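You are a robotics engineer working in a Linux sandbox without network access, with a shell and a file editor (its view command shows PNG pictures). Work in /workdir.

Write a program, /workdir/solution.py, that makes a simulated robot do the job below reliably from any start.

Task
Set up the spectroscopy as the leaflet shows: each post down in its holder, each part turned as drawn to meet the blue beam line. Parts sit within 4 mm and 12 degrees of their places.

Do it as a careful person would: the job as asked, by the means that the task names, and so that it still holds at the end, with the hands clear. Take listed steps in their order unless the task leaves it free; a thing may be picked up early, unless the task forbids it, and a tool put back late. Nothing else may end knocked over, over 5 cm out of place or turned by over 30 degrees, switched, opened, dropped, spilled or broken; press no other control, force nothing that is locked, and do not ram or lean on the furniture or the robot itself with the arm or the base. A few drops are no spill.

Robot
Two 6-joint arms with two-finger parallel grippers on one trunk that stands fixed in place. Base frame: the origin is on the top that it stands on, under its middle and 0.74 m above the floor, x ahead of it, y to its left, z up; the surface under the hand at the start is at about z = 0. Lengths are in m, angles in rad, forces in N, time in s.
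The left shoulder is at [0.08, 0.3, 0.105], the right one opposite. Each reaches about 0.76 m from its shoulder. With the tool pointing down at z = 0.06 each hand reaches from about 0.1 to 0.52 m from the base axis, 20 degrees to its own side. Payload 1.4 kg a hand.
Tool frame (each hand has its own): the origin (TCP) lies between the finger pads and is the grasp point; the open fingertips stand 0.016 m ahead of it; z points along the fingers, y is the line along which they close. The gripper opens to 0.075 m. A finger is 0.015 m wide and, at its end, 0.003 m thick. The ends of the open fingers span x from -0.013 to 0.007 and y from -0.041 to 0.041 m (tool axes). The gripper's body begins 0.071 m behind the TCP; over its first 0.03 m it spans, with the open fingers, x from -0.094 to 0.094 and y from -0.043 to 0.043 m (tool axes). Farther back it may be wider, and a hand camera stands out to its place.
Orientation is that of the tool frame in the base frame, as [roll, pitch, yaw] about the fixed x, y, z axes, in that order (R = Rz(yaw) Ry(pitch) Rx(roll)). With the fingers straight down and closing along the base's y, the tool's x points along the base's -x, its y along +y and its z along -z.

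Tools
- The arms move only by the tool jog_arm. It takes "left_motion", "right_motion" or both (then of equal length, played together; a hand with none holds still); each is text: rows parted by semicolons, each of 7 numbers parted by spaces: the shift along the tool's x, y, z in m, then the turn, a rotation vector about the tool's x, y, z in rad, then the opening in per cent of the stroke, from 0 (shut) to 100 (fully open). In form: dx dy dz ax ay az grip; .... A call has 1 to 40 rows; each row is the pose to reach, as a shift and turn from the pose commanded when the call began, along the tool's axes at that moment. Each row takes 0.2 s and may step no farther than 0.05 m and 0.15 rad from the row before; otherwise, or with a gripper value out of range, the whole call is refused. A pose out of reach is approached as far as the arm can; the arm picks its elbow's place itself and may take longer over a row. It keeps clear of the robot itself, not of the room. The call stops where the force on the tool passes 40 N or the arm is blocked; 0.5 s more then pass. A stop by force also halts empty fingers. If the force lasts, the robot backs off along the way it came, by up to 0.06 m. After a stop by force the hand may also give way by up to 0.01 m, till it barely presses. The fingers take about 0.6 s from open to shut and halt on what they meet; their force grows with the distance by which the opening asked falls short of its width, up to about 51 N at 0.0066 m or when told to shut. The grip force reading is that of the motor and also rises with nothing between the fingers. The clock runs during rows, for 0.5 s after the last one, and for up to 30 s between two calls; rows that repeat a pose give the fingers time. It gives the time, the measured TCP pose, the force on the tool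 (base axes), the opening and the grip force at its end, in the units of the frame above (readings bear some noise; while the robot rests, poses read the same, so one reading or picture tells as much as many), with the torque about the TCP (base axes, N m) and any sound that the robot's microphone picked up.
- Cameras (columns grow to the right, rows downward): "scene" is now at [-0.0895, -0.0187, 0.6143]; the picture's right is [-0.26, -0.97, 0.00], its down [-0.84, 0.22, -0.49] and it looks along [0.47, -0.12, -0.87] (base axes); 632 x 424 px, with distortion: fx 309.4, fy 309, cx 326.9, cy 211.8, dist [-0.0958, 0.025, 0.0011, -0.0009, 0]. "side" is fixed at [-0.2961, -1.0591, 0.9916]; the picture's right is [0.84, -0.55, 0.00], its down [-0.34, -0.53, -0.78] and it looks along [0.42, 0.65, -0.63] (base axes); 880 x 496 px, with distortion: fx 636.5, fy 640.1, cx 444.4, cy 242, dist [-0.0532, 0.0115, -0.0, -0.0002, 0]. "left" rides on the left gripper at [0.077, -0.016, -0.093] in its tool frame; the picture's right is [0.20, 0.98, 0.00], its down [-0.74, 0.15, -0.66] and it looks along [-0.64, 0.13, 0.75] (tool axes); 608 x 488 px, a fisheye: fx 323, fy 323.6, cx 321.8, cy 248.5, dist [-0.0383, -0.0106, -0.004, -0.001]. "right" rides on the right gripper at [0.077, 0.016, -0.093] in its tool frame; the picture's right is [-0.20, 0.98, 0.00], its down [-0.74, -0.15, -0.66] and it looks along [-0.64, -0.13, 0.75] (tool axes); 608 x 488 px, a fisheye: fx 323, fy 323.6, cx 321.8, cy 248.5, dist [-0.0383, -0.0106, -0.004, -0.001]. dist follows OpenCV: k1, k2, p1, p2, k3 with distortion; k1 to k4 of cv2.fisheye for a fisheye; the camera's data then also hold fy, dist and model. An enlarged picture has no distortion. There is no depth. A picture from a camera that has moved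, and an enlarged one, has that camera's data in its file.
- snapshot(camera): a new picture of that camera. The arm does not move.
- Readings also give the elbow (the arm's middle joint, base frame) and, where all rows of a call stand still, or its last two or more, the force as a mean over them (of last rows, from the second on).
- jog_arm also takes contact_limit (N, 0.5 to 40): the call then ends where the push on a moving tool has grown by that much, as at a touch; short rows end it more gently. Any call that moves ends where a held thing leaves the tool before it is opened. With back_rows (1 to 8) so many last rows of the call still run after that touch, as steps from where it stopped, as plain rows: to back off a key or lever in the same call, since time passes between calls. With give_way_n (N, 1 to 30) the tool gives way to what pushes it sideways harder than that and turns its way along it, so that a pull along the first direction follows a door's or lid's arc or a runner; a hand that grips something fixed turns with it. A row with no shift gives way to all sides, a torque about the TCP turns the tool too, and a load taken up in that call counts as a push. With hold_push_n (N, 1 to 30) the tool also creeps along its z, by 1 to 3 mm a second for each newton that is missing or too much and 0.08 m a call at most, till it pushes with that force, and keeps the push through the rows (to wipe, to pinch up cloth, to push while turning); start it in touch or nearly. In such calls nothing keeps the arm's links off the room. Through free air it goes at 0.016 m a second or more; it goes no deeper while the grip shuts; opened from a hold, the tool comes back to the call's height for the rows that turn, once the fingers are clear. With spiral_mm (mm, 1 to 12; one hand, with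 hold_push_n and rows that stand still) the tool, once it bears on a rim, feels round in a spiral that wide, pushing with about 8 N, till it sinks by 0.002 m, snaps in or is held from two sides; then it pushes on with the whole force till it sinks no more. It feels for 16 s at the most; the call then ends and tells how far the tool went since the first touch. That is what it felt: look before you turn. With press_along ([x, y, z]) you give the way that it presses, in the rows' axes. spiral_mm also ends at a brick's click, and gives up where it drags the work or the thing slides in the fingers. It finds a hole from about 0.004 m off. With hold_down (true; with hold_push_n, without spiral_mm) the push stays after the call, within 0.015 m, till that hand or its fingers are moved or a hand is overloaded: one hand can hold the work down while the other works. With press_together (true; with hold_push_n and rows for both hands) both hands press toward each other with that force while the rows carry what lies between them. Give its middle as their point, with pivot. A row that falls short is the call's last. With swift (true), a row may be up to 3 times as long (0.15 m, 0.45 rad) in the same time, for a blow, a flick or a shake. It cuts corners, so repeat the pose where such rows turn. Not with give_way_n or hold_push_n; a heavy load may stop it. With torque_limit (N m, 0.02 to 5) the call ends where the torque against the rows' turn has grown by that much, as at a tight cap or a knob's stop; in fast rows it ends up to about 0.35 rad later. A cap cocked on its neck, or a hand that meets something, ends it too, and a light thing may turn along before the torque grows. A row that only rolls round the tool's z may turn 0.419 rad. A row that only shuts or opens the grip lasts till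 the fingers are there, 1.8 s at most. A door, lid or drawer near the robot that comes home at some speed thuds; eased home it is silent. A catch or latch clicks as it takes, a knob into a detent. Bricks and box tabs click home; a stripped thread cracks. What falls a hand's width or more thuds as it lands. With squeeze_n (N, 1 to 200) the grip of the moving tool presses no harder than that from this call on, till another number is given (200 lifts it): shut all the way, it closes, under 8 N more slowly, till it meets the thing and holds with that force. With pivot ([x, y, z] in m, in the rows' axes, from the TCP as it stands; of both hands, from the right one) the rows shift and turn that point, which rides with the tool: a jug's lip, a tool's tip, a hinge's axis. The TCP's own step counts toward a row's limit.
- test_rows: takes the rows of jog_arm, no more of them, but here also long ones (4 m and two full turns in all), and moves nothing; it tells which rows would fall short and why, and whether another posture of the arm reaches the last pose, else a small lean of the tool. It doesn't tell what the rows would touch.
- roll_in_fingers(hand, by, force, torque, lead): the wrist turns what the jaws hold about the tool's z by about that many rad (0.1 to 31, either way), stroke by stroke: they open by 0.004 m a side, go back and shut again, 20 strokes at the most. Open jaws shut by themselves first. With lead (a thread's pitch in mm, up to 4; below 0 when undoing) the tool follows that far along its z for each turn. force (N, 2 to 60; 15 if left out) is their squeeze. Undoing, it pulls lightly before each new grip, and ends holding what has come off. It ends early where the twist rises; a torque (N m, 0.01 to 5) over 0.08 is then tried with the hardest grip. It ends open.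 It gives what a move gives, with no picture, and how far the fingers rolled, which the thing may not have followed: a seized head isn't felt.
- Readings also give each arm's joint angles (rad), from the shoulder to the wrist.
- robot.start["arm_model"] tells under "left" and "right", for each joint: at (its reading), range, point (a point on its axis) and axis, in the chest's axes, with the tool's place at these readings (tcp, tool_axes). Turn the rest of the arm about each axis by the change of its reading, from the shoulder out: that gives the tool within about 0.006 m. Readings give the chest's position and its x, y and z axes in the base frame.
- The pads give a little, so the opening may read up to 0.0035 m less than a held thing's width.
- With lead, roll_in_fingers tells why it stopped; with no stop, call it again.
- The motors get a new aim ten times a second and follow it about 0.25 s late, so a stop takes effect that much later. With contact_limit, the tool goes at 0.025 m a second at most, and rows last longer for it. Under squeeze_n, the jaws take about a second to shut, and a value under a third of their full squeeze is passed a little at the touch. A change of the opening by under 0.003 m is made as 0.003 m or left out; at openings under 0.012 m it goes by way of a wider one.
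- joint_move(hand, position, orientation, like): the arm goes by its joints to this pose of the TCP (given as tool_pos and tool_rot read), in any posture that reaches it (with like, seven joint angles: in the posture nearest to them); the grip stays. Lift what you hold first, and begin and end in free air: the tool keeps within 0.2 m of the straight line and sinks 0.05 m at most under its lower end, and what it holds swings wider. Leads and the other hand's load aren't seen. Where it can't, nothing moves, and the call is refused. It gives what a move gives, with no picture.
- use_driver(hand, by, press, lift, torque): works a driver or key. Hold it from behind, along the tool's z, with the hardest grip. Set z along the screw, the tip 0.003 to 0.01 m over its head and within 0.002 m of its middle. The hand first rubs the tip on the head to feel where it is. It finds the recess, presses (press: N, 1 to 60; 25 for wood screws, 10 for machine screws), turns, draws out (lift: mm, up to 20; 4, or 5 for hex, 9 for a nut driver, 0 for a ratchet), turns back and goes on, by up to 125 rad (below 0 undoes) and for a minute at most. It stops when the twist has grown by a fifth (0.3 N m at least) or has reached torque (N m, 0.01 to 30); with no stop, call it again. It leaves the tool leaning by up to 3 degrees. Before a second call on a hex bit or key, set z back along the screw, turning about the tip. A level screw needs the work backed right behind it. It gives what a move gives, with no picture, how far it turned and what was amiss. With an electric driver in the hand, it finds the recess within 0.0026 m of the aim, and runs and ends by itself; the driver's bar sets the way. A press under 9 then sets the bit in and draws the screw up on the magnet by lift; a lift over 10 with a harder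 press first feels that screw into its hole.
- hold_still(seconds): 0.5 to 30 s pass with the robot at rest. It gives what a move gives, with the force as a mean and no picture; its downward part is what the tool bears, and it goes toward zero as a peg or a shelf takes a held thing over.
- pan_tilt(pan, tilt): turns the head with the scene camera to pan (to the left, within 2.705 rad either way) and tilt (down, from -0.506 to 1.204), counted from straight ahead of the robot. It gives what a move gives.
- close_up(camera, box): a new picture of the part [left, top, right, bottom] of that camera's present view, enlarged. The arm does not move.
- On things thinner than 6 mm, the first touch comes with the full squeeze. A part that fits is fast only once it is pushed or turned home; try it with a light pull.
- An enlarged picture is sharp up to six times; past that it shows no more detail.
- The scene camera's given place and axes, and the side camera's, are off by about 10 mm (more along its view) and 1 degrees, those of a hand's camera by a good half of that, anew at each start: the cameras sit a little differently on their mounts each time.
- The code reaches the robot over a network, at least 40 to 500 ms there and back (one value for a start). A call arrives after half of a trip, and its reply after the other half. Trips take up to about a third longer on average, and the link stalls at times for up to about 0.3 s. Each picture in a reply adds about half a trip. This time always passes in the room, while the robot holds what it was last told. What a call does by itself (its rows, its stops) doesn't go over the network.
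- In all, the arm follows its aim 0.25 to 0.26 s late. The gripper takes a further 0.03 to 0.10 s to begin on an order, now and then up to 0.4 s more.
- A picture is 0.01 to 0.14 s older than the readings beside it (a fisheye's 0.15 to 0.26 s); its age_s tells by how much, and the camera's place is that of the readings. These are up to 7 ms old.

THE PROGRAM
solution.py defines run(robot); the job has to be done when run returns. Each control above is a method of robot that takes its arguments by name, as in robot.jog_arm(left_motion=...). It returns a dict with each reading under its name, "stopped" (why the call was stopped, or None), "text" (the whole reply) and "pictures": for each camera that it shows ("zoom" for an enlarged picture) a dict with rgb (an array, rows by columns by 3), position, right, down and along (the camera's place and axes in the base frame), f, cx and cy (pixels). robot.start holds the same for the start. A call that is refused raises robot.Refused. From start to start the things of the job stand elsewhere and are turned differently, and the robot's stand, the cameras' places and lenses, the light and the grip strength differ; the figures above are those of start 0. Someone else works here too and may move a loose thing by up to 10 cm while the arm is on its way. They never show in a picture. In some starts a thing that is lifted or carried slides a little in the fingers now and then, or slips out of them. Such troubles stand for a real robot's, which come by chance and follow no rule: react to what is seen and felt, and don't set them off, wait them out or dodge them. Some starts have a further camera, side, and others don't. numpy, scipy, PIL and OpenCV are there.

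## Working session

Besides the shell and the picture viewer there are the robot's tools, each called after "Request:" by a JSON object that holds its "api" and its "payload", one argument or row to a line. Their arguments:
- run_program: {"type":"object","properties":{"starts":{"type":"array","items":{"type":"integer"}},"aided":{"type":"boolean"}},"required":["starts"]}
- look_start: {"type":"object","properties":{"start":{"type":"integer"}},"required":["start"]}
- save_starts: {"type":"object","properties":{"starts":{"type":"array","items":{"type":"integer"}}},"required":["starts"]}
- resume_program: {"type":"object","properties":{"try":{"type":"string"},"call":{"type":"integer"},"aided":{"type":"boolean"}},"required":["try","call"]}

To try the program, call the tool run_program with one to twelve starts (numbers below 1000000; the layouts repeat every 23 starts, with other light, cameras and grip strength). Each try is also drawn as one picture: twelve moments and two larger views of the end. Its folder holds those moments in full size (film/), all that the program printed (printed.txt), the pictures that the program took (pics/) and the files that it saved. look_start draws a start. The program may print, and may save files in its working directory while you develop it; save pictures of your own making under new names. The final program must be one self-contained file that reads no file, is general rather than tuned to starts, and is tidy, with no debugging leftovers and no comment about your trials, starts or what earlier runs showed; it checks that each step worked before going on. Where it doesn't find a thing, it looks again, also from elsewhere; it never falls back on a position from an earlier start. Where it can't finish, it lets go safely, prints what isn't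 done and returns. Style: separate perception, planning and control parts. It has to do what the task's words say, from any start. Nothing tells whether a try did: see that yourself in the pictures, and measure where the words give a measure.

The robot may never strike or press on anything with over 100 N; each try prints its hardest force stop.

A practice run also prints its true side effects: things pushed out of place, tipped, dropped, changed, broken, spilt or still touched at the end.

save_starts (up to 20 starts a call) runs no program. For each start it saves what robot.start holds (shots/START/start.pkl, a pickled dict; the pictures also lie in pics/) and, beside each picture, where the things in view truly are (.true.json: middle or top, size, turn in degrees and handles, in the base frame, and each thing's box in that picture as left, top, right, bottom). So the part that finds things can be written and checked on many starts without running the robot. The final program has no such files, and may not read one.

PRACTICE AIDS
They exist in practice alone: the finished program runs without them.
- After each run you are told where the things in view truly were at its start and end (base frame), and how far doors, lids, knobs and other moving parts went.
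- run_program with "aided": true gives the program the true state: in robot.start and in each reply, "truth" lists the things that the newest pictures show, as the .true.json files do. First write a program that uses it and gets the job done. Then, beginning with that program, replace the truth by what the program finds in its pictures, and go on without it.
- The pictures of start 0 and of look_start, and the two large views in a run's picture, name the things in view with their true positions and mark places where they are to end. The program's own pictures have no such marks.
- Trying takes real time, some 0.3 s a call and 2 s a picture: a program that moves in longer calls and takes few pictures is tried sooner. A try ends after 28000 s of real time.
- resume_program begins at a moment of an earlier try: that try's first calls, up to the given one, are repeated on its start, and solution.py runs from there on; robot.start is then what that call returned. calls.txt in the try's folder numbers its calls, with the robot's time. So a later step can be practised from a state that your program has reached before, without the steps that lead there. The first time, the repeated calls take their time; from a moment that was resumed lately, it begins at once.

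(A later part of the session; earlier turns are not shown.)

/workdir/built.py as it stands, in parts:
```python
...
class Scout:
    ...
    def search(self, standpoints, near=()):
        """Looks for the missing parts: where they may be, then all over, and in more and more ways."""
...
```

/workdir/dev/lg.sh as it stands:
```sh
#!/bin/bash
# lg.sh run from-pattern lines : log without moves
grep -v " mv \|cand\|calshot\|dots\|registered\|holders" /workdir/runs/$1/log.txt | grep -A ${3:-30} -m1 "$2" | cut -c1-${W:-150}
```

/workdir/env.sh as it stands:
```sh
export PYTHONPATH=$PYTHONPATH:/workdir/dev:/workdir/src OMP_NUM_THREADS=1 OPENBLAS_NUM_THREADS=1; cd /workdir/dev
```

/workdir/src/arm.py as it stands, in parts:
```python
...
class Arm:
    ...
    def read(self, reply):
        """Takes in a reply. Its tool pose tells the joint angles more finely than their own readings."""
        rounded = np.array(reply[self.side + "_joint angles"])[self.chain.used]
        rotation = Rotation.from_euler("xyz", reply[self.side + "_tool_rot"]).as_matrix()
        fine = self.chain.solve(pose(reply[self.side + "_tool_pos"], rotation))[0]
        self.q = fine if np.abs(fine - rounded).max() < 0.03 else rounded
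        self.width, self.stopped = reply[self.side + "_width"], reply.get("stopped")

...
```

View /workdir/pics/a.png

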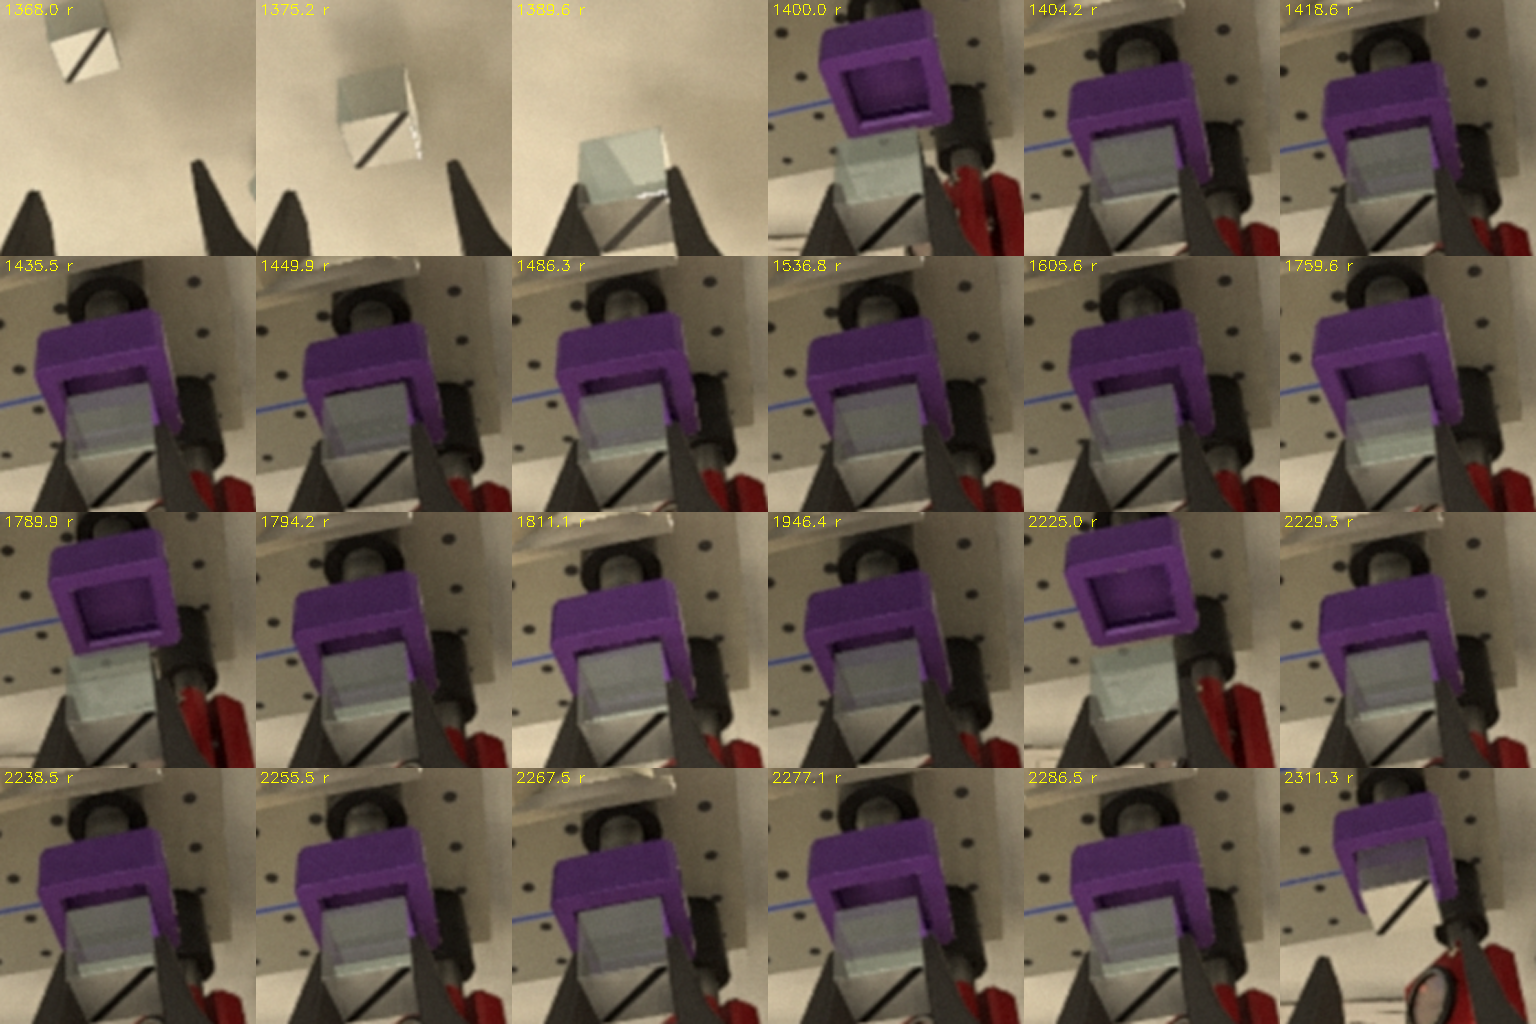

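```bash
cd /workdir; sed -n '636,672p' runs/034_start161/calls.txt | tr '\n' ';'; python - <<'E'
import json
for n in ('start0/pics/000_right.json',): print(open(n).read()[:600])
E
ls runs/034_start161/pics | awk -F_ '$1>660 && $1<720' | tr '\n' ' '; cat src/arm.py
```

```text
636 1375.2 s snapshot;637 1375.9 s test_rows;638 1379.6 s jog_arm;639 1382.1 s jog_arm;640 1384.7 s jog_arm;641 1385.8 s jog_arm;642 1389.2 s jog_arm;643 1389.6 s snapshot;644 1390.6 s test_rows;645 1391.0 s test_rows;646 1391.5 s test_rows;647 1398.4 s jog_arm;648 1399.5 s jog_arm;649 1400.0 s snapshot;650 1403.8 s jog_arm;651 1404.2 s snapshot;652 1407.5 s jog_arm;653 1410.0 s jog_arm;654 1412.6 s jog_arm;655 1415.2 s jog_arm;656 1418.2 s jog_arm;657 1418.6 s snapshot;658 1421.9 s jog_arm;659 1424.4 s jog_arm;660 1426.9 s jog_arm;661 1429.5 s jog_arm;662 1432.2 s jog_arm;663 1435.1 s jog_arm;664 1435.5 s snapshot;665 1438.7 s jog_arm;666 1441.3 s jog_arm;667 1443.8 s jog_arm;668 1446.5 s jog_arm;669 1449.5 s jog_arm;670 1449.9 s snapshot;671 1453.0 s jog_arm;672 1455.5 s jog_arm;{"position": [0.1012, -0.5169, 0.2137], "right": [0.2085, 0.978, -0.0088], "down": [0.7378, -0.1514, 0.658], "along": [0.6421, -0.1437, -0.7531], "f": 323.0, "cx": 321.8, "cy": 248.5, "fy": 323.6, "dist": [-0.0383, -0.0106, -0.004, -0.001], "model": "fisheye", "age_s": 0.209}
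663_right.json 663_right.png 674_right.json 674_right.png 683_right.json 683_right.png 688_right.json 688_right.png 696_right.json 696_right.png 702_right.json 702_right.png 704_right.json 704_right.png 710_right.json 710_right.png 717_right.json 717_right.png from calib import *
#--
# ======================================================================
# Control: one arm
# ======================================================================

# Friction makes each joint trail its command by about TRAIL. A tremor that dies away cancels that.
TRAIL = np.array([4.5, 11, 7, 8, 7, 7]) * 1e-3
STIFFNESS = np.array([80, 80, 80, 10, 10, 10])
TREMOR = np.array([2.2, -1.8, 1.4, -1.1, 0.8, -0.5, 0])
TREMOR_SIGNS = np.array([(1, 1, a, b, c, 1) for a in SIGNS for b in SIGNS for c in SIGNS])


class Arm:
    """Moves an arm by joint angles. Its aim is where it would come to rest, if nothing held it."""

    def __init__(self, robot, side):
        self.robot, self.side = robot, side
        self.chain = Chain(robot.start["arm_model"][side], np.array(robot.start["chest position"]))
        self.model = ArmModel(self.chain, 1 if side == "left" else -1)
        self.correction, self.opening = np.eye(4), STROKE
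        self.held = self.grasp = self.hold = self.first_hold = self.hold_width = None
        self.lens = View(robot.start["pictures"][side])
        self.read(robot.start)
        self.aim, self.lead = self.q, np.zeros(6)

    def read(self, reply):
        """Takes in a reply. Its tool pose tells the joint angles more finely than their own readings."""
        rounded = np.array(reply[self.side + "_joint angles"])[self.chain.used]
        rotation = Rotation.from_euler("xyz", reply[self.side + "_tool_rot"]).as_matrix()
        fine = self.chain.solve(pose(reply[self.side + "_tool_pos"], rotation))[0]
        self.q = fine if np.abs(fine - rounded).max() < 0.03 else rounded
        self.width, self.stopped = reply[self.side + "_width"], reply.get("stopped")

    @property
    def tool(self):
        """True pose of the fingers."""
        return self.correction @ self.model.tool(self.q)

    def solve(self, tools):
        return self.model.solve(inverse(self.correction) @ tools)

    def balls(self, q=None):
        """Balls that cover the arm and its hand, as it stands or at other joint angles."""
        q = self.q if q is None else q
        hand = moved_balls(self.model.tool(q), hand_balls(self.width, self.model.sign))
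        return np.r_[arm_balls(self.chain, q), hand[hand[:, 3] > 0]]

    def look(self):
        """A new picture from the hand."""
        view = View(self.robot.snapshot(camera=self.side)["pictures"][self.side])
        view.pose = self.tool @ self.model.camera
        return view

    def fingers(self, tool=None, width=None):
        tool, width = self.tool if tool is None else tool, width or self.width
        return [Thing(FINGERS[sign], tool @ pose(Y * sign * width / 2), halo=1.2 * MM) for sign in SIGNS]

    def share_in_sight(self, q, points):
        """The share of the points that the hand's camera would see from other joint angles."""
        tool = self.model.tool(q)
        self.lens.pose = tool @ self.model.camera
        return 1 - hidden(self.lens, points, self.fingers(tool, self.opening)).mean()

    def motion(self, path, opening):
        """The argument that gives the robot a path of joint angles as rows."""
        rows = inverse(self.chain.forward(self.aim + self.lead)) @ self.chain.forward(path)
        texts, turned = [], np.zeros(3)
        for row in rows:
            short = turn_vector(row)
            turned = min((short, short - 2 * np.pi * unit(short)), key=lambda way: np.linalg.norm(way - turned))
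            texts.append(" ".join(f"{value:.5f}" for value in (*row[:3, 3], *turned, 100 * opening / STROKE)))
        return {self.side + "_motion": ";".join(texts)}

    def permits(self, path, opening=None):
        """Whether the robot itself finds a path in reach and clear of its body."""
        path = path[np.linspace(0, len(path) - 1, min(len(path), 40)).round().astype(int)]
        try:
            reply = self.robot.test_rows(**self.motion(path, self.opening if opening is None else opening))
        except self.robot.Refused:
            return True
        trace('permits', reply["text"])
        return "fall short" not in reply["text"]

    def send(self, aims, leads, **options):
        """Commands joint angles, each with its lead. Tells whether all of them were run."""
        for first in range(0, len(aims), 30):
            some_aims, some_leads = aims[first:first + 30], leads[first:first + 30]
            try:
                reply = self.robot.jog_arm(**self.motion(some_aims + some_leads, self.opening), **options)
            except self.robot.Refused as refusal:
                raise Barred(f"a move was refused: {refusal}") from None
            self.read(reply)
            trace('move', self, some_aims, some_leads, reply)
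            self.aim, self.lead = some_aims[-1], some_leads[-1]
            if reply["stopped"] or "out of reach" in reply["text"]:
                self.aim, self.lead = self.q, np.zeros(6)
                return False
        return True

    def follow(self, path, touching=False, trembling=False, calm=True):
        """Runs through joint angles, and calms the joints' friction at the end.

        Unless the hand is touching something, the next move counts from where this one got to."""
        sways = self.chain.forward(path[-1] + TRAIL * TREMOR_SIGNS) - self.chain.forward(path[-1])
        tremor = TRAIL * TREMOR_SIGNS[np.linalg.norm(sways[:, :3] @ (0, 0, 0.04, 1), axis=1).argmin()]
        leads = [self.lead]
        for step in np.diff(np.r_[[self.aim], path], axis=0):
            leads.append(np.sign(step) * TRAIL + (leads[-1] - np.sign(step) * TRAIL) * np.exp(-np.abs(step) / 0.003))
        leads = 1.8 * np.outer((-1) ** np.arange(len(path), 0, -1), tremor) if trembling else np.array(leads[1:])
        if calm:
            ending = TREMOR[2 * trembling:]
            path, leads = np.r_[path, [path[-1]] * len(ending)], np.r_[leads, np.outer(ending, tremor)]
        done = self.send(np.array(path), leads)
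        if not touching:
            self.aim = self.q
        return done

    def paced(self, corners, pace):
        """Rows along straight lines through joint angles, easing in and out; pace 1 is the fastest."""
        corners = np.r_[[self.aim], corners]
        fine = np.concatenate([np.linspace(a, b, 10, endpoint=False) for a, b in zip(corners, corners[1:])]
                              + [corners[-1:]])
        tools = self.chain.forward(fine)
        effort = np.max([np.linalg.norm(np.diff(tools[:, :3, 3], axis=0), axis=1) / 0.034,
                         np.linalg.norm(np.diff(tools[:, :3, :3], axis=0), axis=(1, 2)) / (0.105 * np.sqrt(2)),
                         np.abs(np.diff(fine, axis=0)).max(1) / 0.105], axis=0) / pace
        length = np.r_[0, np.cumsum(effort + 1e-9)]
        steps = np.r_[0.5, np.ones(max(int(np.ceil(length[-1] - 1)), 0)), 0.5] if length[-1] > 0.5 else np.ones(1)
        marks = np.cumsum(steps) * length[-1] / steps.sum()
        return np.transpose([np.interp(marks, length, angles) for angles in fine.T])

    def travel(self, corners, pace=1.0, **manner):
        return self.follow(self.paced(corners, pace), **manner)

    def along(self, tools, pace=0.3, **manner):
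        """Moves the fingers through poses."""
        corners, margins = self.solve(np.array(tools))
        if margins.min() < -0.01 or np.abs(np.diff(np.r_[[self.aim], corners], axis=0)).max() > 1.0:
            raise Barred("the arm can't follow the line")
        return self.travel(corners, pace, **manner)

    def straight(self, target, pace=0.3, **manner):
        start = self.correction @ self.model.tool(self.aim)
        return self.along([blend(start, target, share) for share in np.linspace(0, 1, 6)[1:]], pace, **manner)

    def reach(self, target, point, tolerance, pace=0.3):
        """Takes the fingers to a pose and corrects it, till a point that rides with them is where it should be.

        Corrections that don't help are taken back, as something is in the way. Tells whether it came near."""
        corrections, misses = np.zeros(6), []
        for allowed in tolerance * np.array([1, 1, 1, 1.5, 2.5, 4]):
            if not self.straight(target, pace, touching=True):
                return False
            error = pose_error(self.tool, target, point)
            misses.append(error[:3])
            repeated = len(misses) > 1 and misses[-1] @ misses[-2] > 0.3 * misses[-1] @ misses[-1]
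            if np.linalg.norm(misses[-1]) > 14 * MM or repeated and np.linalg.norm(np.sum(misses[1:], axis=0)) > 6 * MM:
                self.aim = self.aim + corrections
                return np.linalg.norm(misses[-1]) < max(4 * MM, 2 * tolerance)
            corrections, self.aim = corrections + self.aim - self.q, self.q
            if np.linalg.norm(error[:3] * (1, 1, 0.6)) < allowed and np.linalg.norm(error[3:]) < 20 * allowed:
                break
        return np.linalg.norm(misses[-1]) < max(6 * MM, 2 * tolerance)

    def bear_down(self, tool, point, force, most):
        """From a pose in touch, presses a point that rides with the fingers straight down, with no push to the side.

        The force is lessened where the arm is so soft that the point, if free, would move by more than the most."""
        q = self.solve(tool)[0]
        levers = (self.chain.forward(q + 1e-4 * np.eye(6)) - self.chain.forward(q))[:, :3] @ np.r_[point, 1] / 1e-4
        give = -levers[:, 2] / STIFFNESS
        self.travel([q + give * min(force, most / np.linalg.norm(give @ levers))], 0.15, touching=True, trembling=True)

    def grip(self, opening, **options):
        """Opens or shuts the fingers, and waits till they have stopped."""
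        self.opening = float(np.clip(opening, 0, STROKE))
        self.send(np.array([self.aim] * 2), np.array([self.lead] * 2), **options)
        for _ in range(5):
            width = self.width
            if opening > 0 and abs(width - self.opening) < 2 * MM:
                break
            self.send(self.aim[None], self.lead[None])
            if abs(self.width - width) < 0.4 * MM:
                break

    def back_off(self, distance):
        """Draws the fingers back along their length, as far as the arm can."""
        tools = np.array([self.tool @ pose(-Z * distance * share) for share in np.linspace(0.2, 1, 5)])
        self.travel(np.clip(self.solve(tools)[0], *self.model.limits(0.01)), 0.3)

    def take(self, part, grasp, hold):
        """Notes that the fingers hold a part, whose pose in the tool frame is given."""
        self.held, self.grasp, self.hold_width, part.held = part, grasp, self.width, True
        self.hold = self.first_hold = hold

    def release(self):
        if self.held:
            self.held.held, self.held = False, None

    def check_hold(self):
        """Raises Lost if the fingers have closed on nothing."""
        part = self.held
        if part and self.stopped:
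            self.grip(0.0)
        if part and self.width < min(self.hold_width - 6 * MM, 0.5 * self.hold_width):
            part.pose = self.tool @ self.hold
            self.release()
            raise Lost(part, "slipped out of the fingers")
```

```bash
cd /workdir; cat > solution.py <<'E'
import cv2
def run(robot):
    print({k:v for k,v in robot.start.items() if k.startswith('right')})
    r=robot.snapshot(camera='right')
    for o in r.get('truth',[]):
        if 'cube' in o['name']: print(o)
    z=robot.close_up(camera='right',box=[240,110,400,270])
    cv2.imwrite('probe_r.png',z['pictures']['zoom']['rgb'][...,::-1])
    robot.pan_tilt(pan=0.0,tilt=1.0)
    s=robot.snapshot(camera='scene')
    for o in s.get('truth',[]):
        if 'cube' in o['name']: print(o)
E
```

```text
(no output)
```

Request:
{"api": "resume_program", "payload": {
  "try": "034_start161",
  "call": 655,
  "aided": true
}}

```text
start 161: the program ran to its end; ended at 1419 s after 4 calls; force stops 0; side effects: spec cube is still touched; picture: runs/036_start161/film.png
truly, at the start (base frame, m): spectroscopy breadboard middle [0.283, -0.108, 0.028], turned 12.0 degrees; cell cradle middle [0.566, 0.136, 0.036], turned -91.0 degrees; red mirror middle [0.455, 0.279, 0.022], turned 169.0 degrees; cube table middle [0.213, 0.138, 0.035], turned 149.0 degrees; red mirror middle [0.361, -0.296, 0.022], turned -50.0 degrees; green detector middle [0.578, -0.434, 0.053], turned -3.0 degrees; blue collimator middle [0.329, 0.29, 0.046], turned -154.0 degrees; gold waveplate middle [0.081, 0.176, 0.048], turned -23.0 degrees; black iris middle [0.137, -0.319, 0.051], turned -92.0 degrees; red mirror middle [0.153, -0.457, 0.022], turned 133.0 degrees; polarising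 cube middle [0.292, -0.527, 0.01], turned -100.0 degrees; vapour cell middle [0.356, -0.624, 0.013], turned -130.0 degrees; heater jacket middle [0.479, -0.548, 0.016], turned 121.0 degrees; optics stand middle [0.375, 0.135, 0.013], turned -90.0 degrees; cell rest middle [0.29, -0.425, 0.007], turned -90.0 degrees; optics stand middle [0.408, -0.417, 0.013], turned -90.0 degrees
truly, at the end (base frame, m): spectroscopy breadboard middle [0.283, -0.108, 0.028], turned 12.0 degrees; cell cradle middle [0.227, -0.046, 0.061], turned -168.0 degrees; red mirror middle [0.424, -0.173, 0.074], turned -122.0 degrees; cube table middle [0.309, -0.029, 0.061], turned 102.0 degrees; red mirror middle [0.138, -0.064, 0.074], turned 101.0 degrees; green detector middle [0.324, -0.097, 0.078], turned -169.0 degrees; blue collimator middle [0.329, 0.29, 0.046], turned -154.0 degrees; gold waveplate middle [0.081, 0.176, 0.048], turned -23.0 degrees; black iris middle [0.137, -0.319, 0.051], turned -92.0 degrees; red mirror middle [0.387, 0.008, 0.074], turned -33.0 degrees; polarising cube middle [0.31, -0.027, 0.106], turned 13.0 degrees; vapour cell middle [0.356, -0.624, 0.013], turned -130.0 degrees; heater jacket middle [0.479, -0.548, 0.016], turned 121.0 degrees; optics stand middle [0.375, 0.135, 0.013], turned -90.0 degrees; spectroscopy leaflet middle [0.606, -0.154, 0.133], turned -90.0 degrees; cell rest middle [0.29, -0.425, 0.007], turned -90.0 degrees
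{'right_tool_pos': [0.3114, -0.0373, 0.1199], 'right_tool_rot': [-3.128, 0.211, -2.927], 'right_force': [1.5, -1.1, 2.9], 'right_moment': [-0.04, 0.0, 0.0], 'right_width': 0.0196, 'right_grasp_force': 12.8, 'right_joint angles': [0.799, 0.337, 0.0, 1.435, 1.203, 1.698, 0.576], 'right_elbow': [0.1352, -0.2229, 0.3539], "right joints allow a turn about the tool's z of": [1.396, -2.793]}
{'name': 'cube table', 'centre': [0.309, -0.029, 0.061], 'size': [0.032, 0.032, 0.07], 'yaw': 102.0, 'tilt': 0, 'foot_top_z': [0.026, 0.096]}
{'name': 'polarising cube', 'centre': [0.31, -0.027, 0.106], 'size': [0.02, 0.02, 0.02], 'yaw': 13.0, 'tilt': 1, 'foot_top_z': [0.095, 0.116]}
{'name': 'cube table', 'centre': [0.309, -0.029, 0.061], 'size': [0.032, 0.032, 0.07], 'yaw': 102.0, 'tilt': 0, 'foot_top_z': [0.026, 0.096]}
{'name': 'polarising cube', 'centre': [0.31, -0.027, 0.106], 'size': [0.02, 0.02, 0.02], 'yaw': 13.0, 'tilt': 1, 'foot_top_z': [0.095, 0.116]}
```

```bash
cd /workdir; . ./env.sh; ls; grep -l "start.pkl" *.py; cat ../src/calib.py; W=170 ./lg.sh 035_start161 "PLAN cube [0-9]" 16
```

```text
__pycache__
a8_0.txt
a8_1.txt
acc.py
an_body.py
an_body2.py
an_body3.py
an_dither.py
ask1.py
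ask10.py
ask2.pkl
ask2.py
ask2b.py
ask3.py
ask4.py
ask5.py
ask6.py
ask7.npz
ask7.py
ask8.py
ask8_0.pkl
ask8_1.pkl
ask9.py
ask9_0.pkl
bears.py
bias.py
bias2.py
board0.py
build.py
cal0.py
cal1.py
cal2.py
cam0.py
collect_survey.py
e1.py
e2.py
e3.py
e4.py
e5.py
e6.py
e7.py
e8.py
e9.py
ed.py
ev.sh
exp_ask.py
exp_ask2.py
exp_body.py
exp_dither.py
exp_peck.py
exp_survey.py
exp_survey0.py
fitdims.py
fitfinger.py
fithold.py
fp.py
full.py
hc.py
hv.py
ih.py
ih2.py
ih3.py
init_parts.py
j4.py
j4b.py
j4c.py
j4d.py
j4e.py
j4f.py
lag.py
lg.sh
load.py
mont.py
near.py
pc.py
pecks.py
pm.py
rig.py
rp.py
sl.py
st.py
stiff.pkl
stiff.py
sv.py
t1.py
t10.py
t11.py
t12.py
t13.py
t14.py
t15.py
t16.py
t2.py
t20.py
t21.py
t3.py
t4.py
t5.py
t6.py
t7.py
t8.py
t9.py
tracer.py
truth.py
vm.py
vw.py
why.py
wrapper.py
x1.py
x10.py
x11.py
x12.py
x13.py
x14.py
x2.py
x3.py
x4.py
x5.py
x6.py
x7.py
x8.py
x9.py
ask1.py
ask6.py
exp_ask.py
exp_ask2.py
exp_survey.py
exp_survey0.py
fitfinger.py
hv.py
lag.py
rp.py
t11.py
t16.py
t2.py
t4.py
t6.py
wrapper.py
x3.py
from world import *
#--
# ======================================================================
# Perception, part 5: calibrating the cameras and the arms on the board's dots
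# ======================================================================

# Corners of a finger's outline as its camera sees it, in mm, y counted from the pad.
FINGER_OUTLINE = np.array([(6.5, 22.8, -48.5), (6.7, 7.45, -12.4), (6.7, 2.5, 14.8), (5.9, 0, 14.8), (-6, -0.3, 13.3),
                           (-45.4, 1.9, -30.9)]) * MM


def sight_board(view, board, blockers):
    """Fits the board's dots in a view whose camera may be off by some centimetres and degrees."""
    turns = [board[:3, :3] @ turn(Z * angle) for angle in np.arange(-0.15, 0.16, 0.05)]
    score, seen = find_fixture([view], BOARD, "black", turns, area_round(board[:3, 3], 0.055), 8 * MM, blockers, 0.06)
    trace('calshot', score)
    return fit_dots(view, seen) if score > 0.2 else None


def calibrate_head(views, board, blockers):
    """Gives the error of the scene camera's mount and the board's pose."""
    for first in (True, False):
        fits = [(view.lens and sight_board(view, board, blockers)) if first else fit_dots(view, board, 4 * MM)
                for view in views]
        sightings = [(view, *fit) for view, fit in zip(views, fits) if fit]
        if not sightings:
            raise Trouble("the breadboard's dots were not found")

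        def misses(x):
            flat = pose((*x[6:8], 0), turn(Z * x[8]))
            return np.concatenate([x[:6] / 0.012] + [
                pose_error(view.stated @ nudge(x) @ local, flat, middle) / np.repeat([0.5 * MM, 0.003], 3)
                for view, local, middle in sightings])

        x = least_squares(misses, np.r_[np.zeros(6), board[:2, 3], heading(board)], loss="soft_l1").x
        board = pose((*x[6:8], 0), turn(Z * x[8]))
        for view in views:
            view.pose = view.stated @ nudge(x)
    return nudge(x), board


def camera_from_fingers(views, opening, stated):
    """The pose of a hand's camera in the frame of its fingers, from their dark outline."""
    picture = np.percentile([view.rgb.mean(2) for view in views], 75, axis=0).astype(np.float32)
    picture = cv2.GaussianBlur(np.log(picture + 15), (0, 0), 0.8)
    lines = [np.linspace(a, b, 2 * count + 1)[1::2]
             for a, b, count in zip(FINGER_OUTLINE, FINGER_OUTLINE[1:], (16, 12, 3, 3, 24))]
    ahead = np.concatenate([line + 0.01 * (line[-1] - line[0]) for line in lines])
    both = np.array([np.concatenate([(points + Y * opening / 2) * (1, sign, 1) for sign in SIGNS])
                     for points in (np.concatenate(lines), ahead)])

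    def outline_at(x):
        pixels = views[0].pixels(apply(inverse(stated @ nudge(x)), both))
        return pixels[0], unit(pixels[1] - pixels[0])[:, ::-1] * (1, -1) * np.repeat([1, -1], len(ahead))[:, None]

    def contrast(x):
        pixels, outward = outline_at(x)
        return np.tanh(3 * (sample(picture, pixels + 4 * outward) - sample(picture, pixels - 4 * outward))).sum()

    x = max((np.r_[shift * MM, 0, 0, 0] for shift in np.mgrid[-12:13:2, -12:13:2, -21:22:3].reshape(3, -1).T),
            key=contrast)
    for reach in (8, 6, 4, 3, 2, 2):
        pixels, outward = outline_at(x)
        steps = np.arange(-reach - 1, reach + 1.1, 0.5)
        profile = sample(picture, pixels[:, None] + steps[:, None] * outward[:, None])
        rise = np.maximum(profile[:, 2:] - profile[:, :-2], 0)
        offset = rise ** 3 @ steps[1:-1] / ((rise ** 3).sum(1) + 1e-9)
        weight = 2 * ramp(rise.max(1), 0, 0.15) / np.hypot(1, 3 * offset / reach)
        x = least_squares(lambda v: np.r_[weight * (((outline_at(v)[0] - pixels) * outward).sum(1) - offset),
                                          v / 0.006], x, x_scale=0.01).x
    return stated @ nudge(x)


class ArmModel:
    """Where the fingers and the camera of an arm truly are, given its joint readings.

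    Its errors are a pose of the foot, joint offsets and a pose of the tool."""

    SPREADS = np.r_[[0.008] * 3, [0.015] * 3, [0.03] * 6, [1.2 * MM] * 3, [0.006] * 3]

    def __init__(self, chain, sign):
        self.chain, self.sign, self.errors, self.sightings, self.calibrated = chain, sign, np.zeros(18), [], False
        axes = np.array([(0.203 * sign, 0.979, 0), (-0.7386, 0.1535 * sign, -0.6565), (-0.6428, 0.1332 * sign, 0.7544)])
        place = np.array([77.4, -16.2 * sign, -93.6]) * MM
        self.camera = self.stated_camera = pose(place, Rotation.from_matrix(axes.T).as_matrix())

    def tool(self, q, errors=None):
        x = self.errors if errors is None else errors
        return nudge(x[:6]) @ self.chain.forward(q + x[6:12]) @ nudge(x[12:])

    def limits(self, margin=0.0):
        """The lowest and the highest readings. A joint that stands further on than it reads meets its stop sooner."""
        (low, high), offsets = self.chain.limits.T, 1.3 * self.errors[6:12]
        return low - np.minimum(offsets, 0) + margin, high - np.maximum(offsets, 0) - margin

    def solve(self, tools):
        """Joint readings at which the fingers are at these poses, and their margin to the limits."""
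        x, (low, high) = self.errors, self.limits()
        q, margin = self.chain.solve(inverse(nudge(x[:6])) @ tools @ inverse(nudge(x[12:])), x[6:12])
        return q, np.minimum(margin, np.minimum(q - low, high - q).min(-1))

    def learn(self, q, camera, point):
        """Takes in the camera's true pose, as found from dots round a point."""
        self.sightings.append((q, camera, apply(inverse(camera), point)))
        q, cameras, points = (np.array(column) for column in zip(*self.sightings[-60:]))
        spread = 0.5 * MM + 0.002 * np.linalg.norm(points, axis=1, keepdims=True)

        def misses(x):
            model = self.tool(q, x) @ self.camera
            shift = ((model - cameras)[:, :3, :3] @ points[..., None])[..., 0] + (model - cameras)[:, :3, 3]
            twist = np.cross(cameras[:, :3, :3], model[:, :3, :3], axis=1).sum(2) / 2
            return np.r_[x / self.SPREADS, np.c_[shift / spread, twist / (2 * spread)].ravel()]

        self.errors = least_squares(misses, self.errors, x_scale=self.SPREADS, loss="soft_l1", f_scale=2.5,
                                    max_nfev=10).x
[1019  975] PLAN cube 4.4 R w20/36/36 lean 14/15 goal
[1030  992]   line 0 [ 57 -26   0   0   0   0 -27 -25   0   0   0   0]
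[1030  992]   update cube 0.44 sight 1.00 [ 0.2 -0.4  0. ] [ 0.1  0.  -0.4] at [ 291.2 -529.    10.2] v056_cube
[1035 1000]   line 0 [ 55 -25   0   0   0   0 -27 -26   0   0   0   0]
[1035 1000]   update cube 0.51 sight 1.00 [0.3 0.  0. ] [ 0.2 -0.2  0.9] at [ 291.6 -529.    10.2] v057_cube
[1042 1008]  closed cube width 19.5 of 20.0 [ 0.3 -0.5  1. ] [-0.  -0.   0.1]
[1046 1012]   inhand 0.59 0.59 [ 0.2  0.  -0.1] [-0.1 -0.  -0.2] v058_held
[1057 1022]   inhand 0.46 0.46 [ 0.2 -0.2  1.1] [0.1 0.2 0.1] v059_held
[1057 1022]   update cube table 0.67 sight 0.72 [-0.1 -0.1  0. ] [-0.2 -0.1 -0.3] at [310.6 -30.6  60.6] v060_cubetable
[1063 1027]   inhand 0.61 0.61 [ 0.2  0.2 -0. ] [-0.  -0.8  0.1] v061_held
[1063 1027]   update cube table 0.59 sight 0.62 [0.1 0.1 0.1] [-0.   0.   0.6] at [310.7 -30.4  60.7] v062_cubetable
[1071 1036]  down to -3.1 [1.5 0.4 4.3] [ 0.6 -0.7 -0.3] F [-1.  -0.6  1.4]
[1077 1039]   inhand 0.61 0.61 [-0.2 -0.1 -0. ] [ 0.   0.1 -0. ] v063_held
[1077 1039]   update cube table 0.59 sight 0.52 [-0.1  0.1 -0.1] [ 0.  -0.2  0. ] at [310.6 -30.4  60.6] v064_cubetable
[1092 1056]  down to -3.1 [-0.8  0.2  2.1] [ 0.6 -0.4 -0.2] F [-2.  -2.   0.3]
[1096 1058]  down to -2.5 [-1.   0.4  2. ] [ 0.5 -0.5 -0.3] F [1.2 1.  3.5]
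[1102 1064]   line 0 [ 68 -26   0   0   0   0 -27 -28   0   0   0   0]
```

```bash
cd /workdir; . ./env.sh; grep -n "^PAD\|PAD =\|PAD," ../src/body.py ../src/plan.py | head -3; python - <<'E'
import glob,re
for f in sorted(glob.glob('/workdir/runs/0[23]*_start*/log.txt')):
    if int(f.split('/')[-2][:3])<24: continue
    L=open(f).read().split('\n'); on=False; out=[]
    for l in L:
        if 'PLAN' in l:
            on='PLAN cube ' in l and 'cube table' not in l and l.rstrip().endswith('goal') and ',' not in l
            if on: out.append('|'+re.search(r'lean \d+/(\d+)',l).group(1)+'°')
        elif on and 'down to' in l:
            m=re.search(r'down to (\S+) \[(.*?)\].*F \[(.*?)\]',l); e=[float(x) for x in m.group(2).split()]
            out.append('%s%.1f'%('' if m.group(1)=='-3.1' else 'p',e[2]))
        elif on and 'PRINT' in l: out.append('"'+l.split('PRINT')[1][-14:]+'"')
    print(f.split('/')[-2],' '.join(out)[:200])
E
```

```text
../src/body.py:9:PAD = np.array([-2, 0, 7]) * MM
../src/plan.py:13:PAD_POINTS = ((PAD, 0.0), (np.array([-0.5, 0, 11]) * MM, 0.9), (np.array([0.5, 0, 14.5]) * MM, 3.0))
024_start82 |0° -0.2 p-0.2
024_start83 |15° 4.5 5.2 4.3 5.0 4.4 0.6 p0.6
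024_start84 |14° 5.2 0.4 p0.6
024_start85 |14° -0.1 p-0.0
024_start86 |30° 4.6 0.2 p0.2
024_start87 |29° 4.9 8.8 16.0 11.2 11.3 26.3 11.1 10.6 8.2 6.5 p6.7 |14° -0.1 p-0.1 |15° "t where it was" |15° -0.6 p-1.3 p-1.3
024_start88 |0° 3.8 4.0 4.6 3.9 4.4 4.1 4.3 4.2 3.7 4.1 4.2 3.7 3.9 4.5 4.0 4.2 4.4 4.1 4.1 4.1 4.3 3.6 "ollow the line" |0° 4.1 4.0 4.2 4.0 3.9 4.2 2.0 p2.0
024_start89 
025_start103 |29° 4.6 5.0 5.2 5.4 5.1 0.3 p0.7
025_start107 |14° 0.6 p0.4
025_start108 |15° -0.0 p-0.0
025_start110 |30° 0.9 p0.4
025_start112 |14° 4.3 1.5 p1.1
025_start117 |15° 4.6 0.1 p0.2
025_start137 |14° -1.6 p-0.8
025_start93 |15° -0.7 p-0.7
029_start107 
030_start113 |0° 4.4 3.2 -0.6 p-0.6
030_start115 
030_start116 |15° -0.1 p0.1
030_start119 |14° 0.0 p-0.0
030_start130 |14° 0.5 p0.4
030_start131 |14° 4.6 -0.8 p-0.7
030_start133 |14° 0.8 p0.1
030_start140 |15° 2.5 4.6 5.0 -0.0 p-0.1
031_start138 |15° 0.2 p0.3
031_start139 |14° 4.1 3.9 4.1 3.9 3.7 -0.5 p-0.4
031_start142 |14° 3.9 3.6 -0.0 p-0.5
031_start148 |0° -0.4 p-0.5
031_start153 |14° 4.4 5.2 4.1 5.0 4.4 0.1 p-0.1
031_start154 |15° -0.3 p-0.3
031_start158 |15° 0.7 p0.8
031_start159 |0° -0.8 p-1.1 p-1.3
032_start141 |14° -1.6 p-1.8 p-1.6
032_start143 |15° 0.2 p0.2
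032_start144 |15° 2.6 0.0 p-0.3 |14° 4.3 4.1 4.1 4.5 4.4 4.3 0.2 p0.3
032_start145 |10° 3.8 -0.7 p-0.3
032_start146 |15° 5.9 3.9 4.3 5.2 5.1 3.0 0.3 p-0.8
032_start147 |14° 0.4 p0.4
032_start149 |29° 5.2 0.2 p0.3
032_start150 |45° "an planned for" |24° -0.3 p-0.3
033_start141 |15° -0.9 p-0.8
033_start150 |19° -0.3 p-0.2
033_start151 |14° -0.3 p-0.2
033_start152 |15° "rs at the cube" |15° 1.2 p-0.2
033_start155 |29° "rs at the cube" |30° 5.0 5.2 5.3 5.7 5.3 5.0 4.9 5.2 5.1 5.4 5.2 5.2 0.2 p0.3
033_start156 |29° -0.3 p-0.2
033_start157 |15° "as they should" |15° "t where it was" |30° -0.4 p-0.3
033_start160 |15° 2.9 3.1 -1.9 p-0.4
035_start161 |15° 4.3 2.1 p2.0
035_start162 |15° -0.6 p-0.3
035_start169 |14° -0.3 p-0.2
035_start170 |15° 0.1 p-0.2
035_start171 |14° -0.2 p-0.1
035_start172 |29° 0.1 p-0.2
035_start176 |14° 4.3 5.1 3.9 4.1 3.8 -0.2 p-0.2
035_start177 |15° 3.8 0.0 p0.1
```

```bash
cd /workdir; . ./env.sh; cp /workdir/built_034.py /workdir/solution.py; for r in 035_start171 035_start176 033_start150; do echo == $r; grep -v "cand\|calshot\|dots\|registered\|holders" ../runs/$r/log.txt | grep -B14 -A3 "held up on its way" | cut -c1-190; done
```

```text
== 035_start171
[ 258  191]    mv l 1 d 5.2 err [ 0.3 -0.2  1. ] [ 0.  -0.1 -0.2] F [ 2.   2.3 -1.6] w 43.5   
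[ 259  192]    mv l 2 d 0.0 err [0.4 0.3 1.4] [ 0.2 -0.1 -0.1] F [ 0.2  1.  -0.5] w 56.4   
[ 261  196]    mv l 14 d 40.0 err [1.2 0.5 1.6] [ 0.1 -0.3  0.2] F [ 0.8  0.3 -0.9] w 56.4   
[ 262  196]   update mirror 0.57 sight 1.00 [ 1.6 -0.3 -0.2] [ 0.3 -0.   0.4] at [321.6 449.7  21.8] v006_mirror
[ 262  196] PLAN end mirror 10.7 L w50/66/66 lean 45/45 goal
[ 263  198]    mv l 2 d 0.0 err [0. 0. 0.] [0. 0. 0.] F [ 1.  -0.2  0. ] w 66.4   
[ 267  204]    mv l 27 d 71.8 err [0.4 0.7 1.7] [ 0.2 -0.2 -0.1] F [ 0.3  0.3 -1.3] w 66.4   
[ 269  204]   update mirror 0.42 sight 1.00 [3.8 1.2 1.2] [ 0.3  0.1 -0.4] at [325.3 451.   23. ] v007_mirror
[ 271  207]    mv l 8 d 3.6 err [-0.1  0.5 -0.7] [-0.1  0.   0.1] F [-0.6 -0.3  0.4] w 66.4   
[ 272  210]    mv l 8 d 0.0 err [-0.2  0.8 -0.4] [-0.  -0.1  0.4] F [-0.3  0.3 -0.1] w 66.4   
[ 273  210]   update mirror 0.45 sight 1.00 [-0.1 -0.5  0.6] [-0.2  0.2 -0.2] at [325.2 450.4  23.7] v008_mirror
[ 277  215]    mv l 20 d 37.5 err [ 0.5 -2.6  0. ] [ 2.   0.1 -2.1] F [-0.7  0.3 -0.1] w 66.4   
[ 278  216]    mv l 10 d 2.6 err [-0.9 -1.4 -0.8] [ 1.6  0.2 -1.6] F [-1.8  1.  -1. ] w 66.4  !! None | ['left hand out of reach, approached as far as the arm can: row 4 (row 4: joint 6 at i
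[ 280  220]    mv l 14 d 19.6 err [-2.6  5.8  0.5] [-3.5  0.1  3.8] F [0.  0.8 0.1] w 66.4   
[ 280  220] PRINT the hand was held up on its way to the mirror
[ 280  220] PLAN end mirror 12.0 L w50/66/66 lean 44/45 H0, L~ w40/56/56 lean 15/15 goal
[ 285  228]    mv l 30 d 111.6 err [-0.8 -1.6 -1.3] [-0.2 -0.3 -0.1] F [ 1.2 -0.7 -3.5] w 66.4   
[ 289  232]    mv l 15 d 83.5 err [-0.1 -1.4 -0.7] [-0.4 -0.  -0.2] F [ 0.3  0.7 -0.3] w 66.4   
== 035_start176
[ 598  517] PLAN back mirror 19.1 L w50/58/66 lean 45/45 H7, L w44/60/60 lean 15/15 goal
[ 600  521]    mv l 2 d 0.0 err [ 0.2  1.1 -0.4] [ 0.2 -0.1  0.6] F [0.1 1.3 0.9] w 59.2   
[ 603  527]    mv r 27 d 381.1 err [-4.4 -3.5  0.3] [-0.1 -0.1 -0.8] F [ 1.1  0.6 -0.2] w 56.5   
[ 607  534]    mv l 30 d 626.8 err [ 3.   2.2 -2.2] [0.3 0.2 0.2] F [ 1.7 -3.8  1.8] w 59.2   
[ 608  534]   update mirror 0.43 sight 1.00 [ 0.  -1.  -0.7] [ 0.  -0.2  0.1] at [ 202.1 -270.5   21.6] v039_mirror
[ 610  537]    mv l 12 d 53.6 err [-0.5 -0.1  3.9] [-0.4 -0.1 -0.1] F [-3.8  6.1 -1.9] w 59.2   
[ 612  540]    mv l 8 d 0.0 err [-2.5 -0.9 -0.7] [ 0.1  0.2 -0.3] F [-1.4  3.7 -1. ] w 59.2   
[ 613  540]   update mirror 0.38 sight 1.00 [0.1 0.  0.2] [0.  0.1 0. ] at [ 202.2 -270.5   21.9] v040_mirror
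[ 615  543]    mv l 14 d 35.7 err [ 1.9  1.3 -1.6] [ 0.1 -0.1  0.2] F [0.1 0.9 0.2] w 59.2   
[ 617  545]    mv l 8 d 2.9 err [ 2.  -2.7  4.3] [-0.7 -0.4  0. ] F [-0.1 -0.7 -0.3] w 59.2   
[ 618  548]    mv l 9 d 5.5 err [-1.6  2.9 -7.1] [1.2 0.7 0.3] F [ 1.3 -3.9  0.5] w 59.2   
[ 619  550]    mv l 9 d 7.8 err [-1.1 -0.5  3.4] [-0.5 -0.2 -0.1] F [ 4.6 -6.   1.1] w 59.2   
[ 621  552]    mv l 8 d 3.6 err [ 1.2 -2.1  8. ] [-1.2 -0.6 -0.2] F [-2.5  4.1 -0.4] w 59.2   
[ 623  555]    mv l 11 d 25.0 err [ 1.7 -1.4  0.6] [ 0.  -0.3 -0.1] F [ 1.3 -0.9  0.4] w 59.2   
[ 623  555] PRINT the hand was held up on its way to the mirror
[ 626  555] PLAN back mirror 22.2 L w50/58/66 lean 30/60 H7, L w40/56/56 lean 30/30 goal
[ 632  565]    mv l 30 d 112.8 err [0.  2.3 1.3] [-0.5  0.3  0.3] F [ 1.1 -1.1 -0.9] w 59.2   
[ 634  568]    mv l 11 d 46.5 err [0.5 0.2 5.2] [-0.8 -0.4  0.2] F [ 2.1 -3.1  1. ] w 59.2   
== 033_start150
[ 203  180]      waveplate [171.  215.3  48. ] [0. 0. 1.] 15
[ 203  180]      cell [ 110.9 -129.8   12.8] [-0. -0.  1.] 46
[ 203  180]      cube [ 268.5 -139.8   30.7] [ 0. -1.  0.] 90
[ 205  180] PLAN early mirror, later 8.6, now 3.6 R w44/52/60 lean 0/0 table
[ 206  184]    mv r 2 d 0.0 err [-0.3  0.3 -0. ] [-0.   0.   0.1] F [-0.8 -0.3 -0.6] w 52.0   
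[ 209  190]    mv r 25 d 264.8 err [ 0.8  1.  -0.2] [-0.1  0.1  0.3] F [-1.4 -1.  -1.4] w 52.0   
[ 210  190]   update mirror 0.41 sight 1.00 [ 0. -0.  0.] [-0.2 -0.  -0.1] at [ 474.9 -179.7   27.3] v001_mirror
[ 211  194]    mv r 11 d 40.7 err [-0.4  0.4  0.8] [ 0.1 -0.1 -0.1] F [ 0.6 -0.4  0. ] w 52.0   
[ 212  196]    mv r 8 d 0.0 err [0.4 0.  0.5] [-0.  -0.3 -0.1] F [3.9 2.2 1.3] w 52.0   
[ 213  196]   update mirror 0.49 sight 1.00 [0. 0. 0.] [ 0.1 -0.1  0. ] at [ 474.9 -179.7   27.3] v002_mirror
[ 216  200]    mv r 15 d 38.8 err [-1.  -0.2  4.6] [ 0.2 -0.2  0. ] F [1.  0.  0.8] w 51.8   
[ 217  203]    mv r 9 d 4.7 err [-2.   0.7  3.5] [0.2 0.  0.2] F [-1.5 -0.1  2.5] w 51.8   
[ 219  205]    mv r 8 d 4.1 err [-0.8 -0.5  4. ] [ 0.1  0.2 -0.1] F [-1.7 -1.   4.1] w 51.8   
[ 220  208]    mv r 12 d 31.4 err [-1.2  0.  -1.1] [-0.1  0.3 -0. ] F [-1.2 -0.7  0.3] w 52.0   
[ 220  208] PRINT the hand was held up on its way to the mirror
[ 222  208] PLAN early cube, later inf, now 1.2 R w20/36/36 lean 0/0 table
[ 224  208]    route 17 lack 1.7
[ 226  214]    mv r 14 d 31.8 err [0.4 0.4 4.3] [ 0.4 -0.5 -0.1] F [-2.9 -0.9 -1.1] w 52.0   
```

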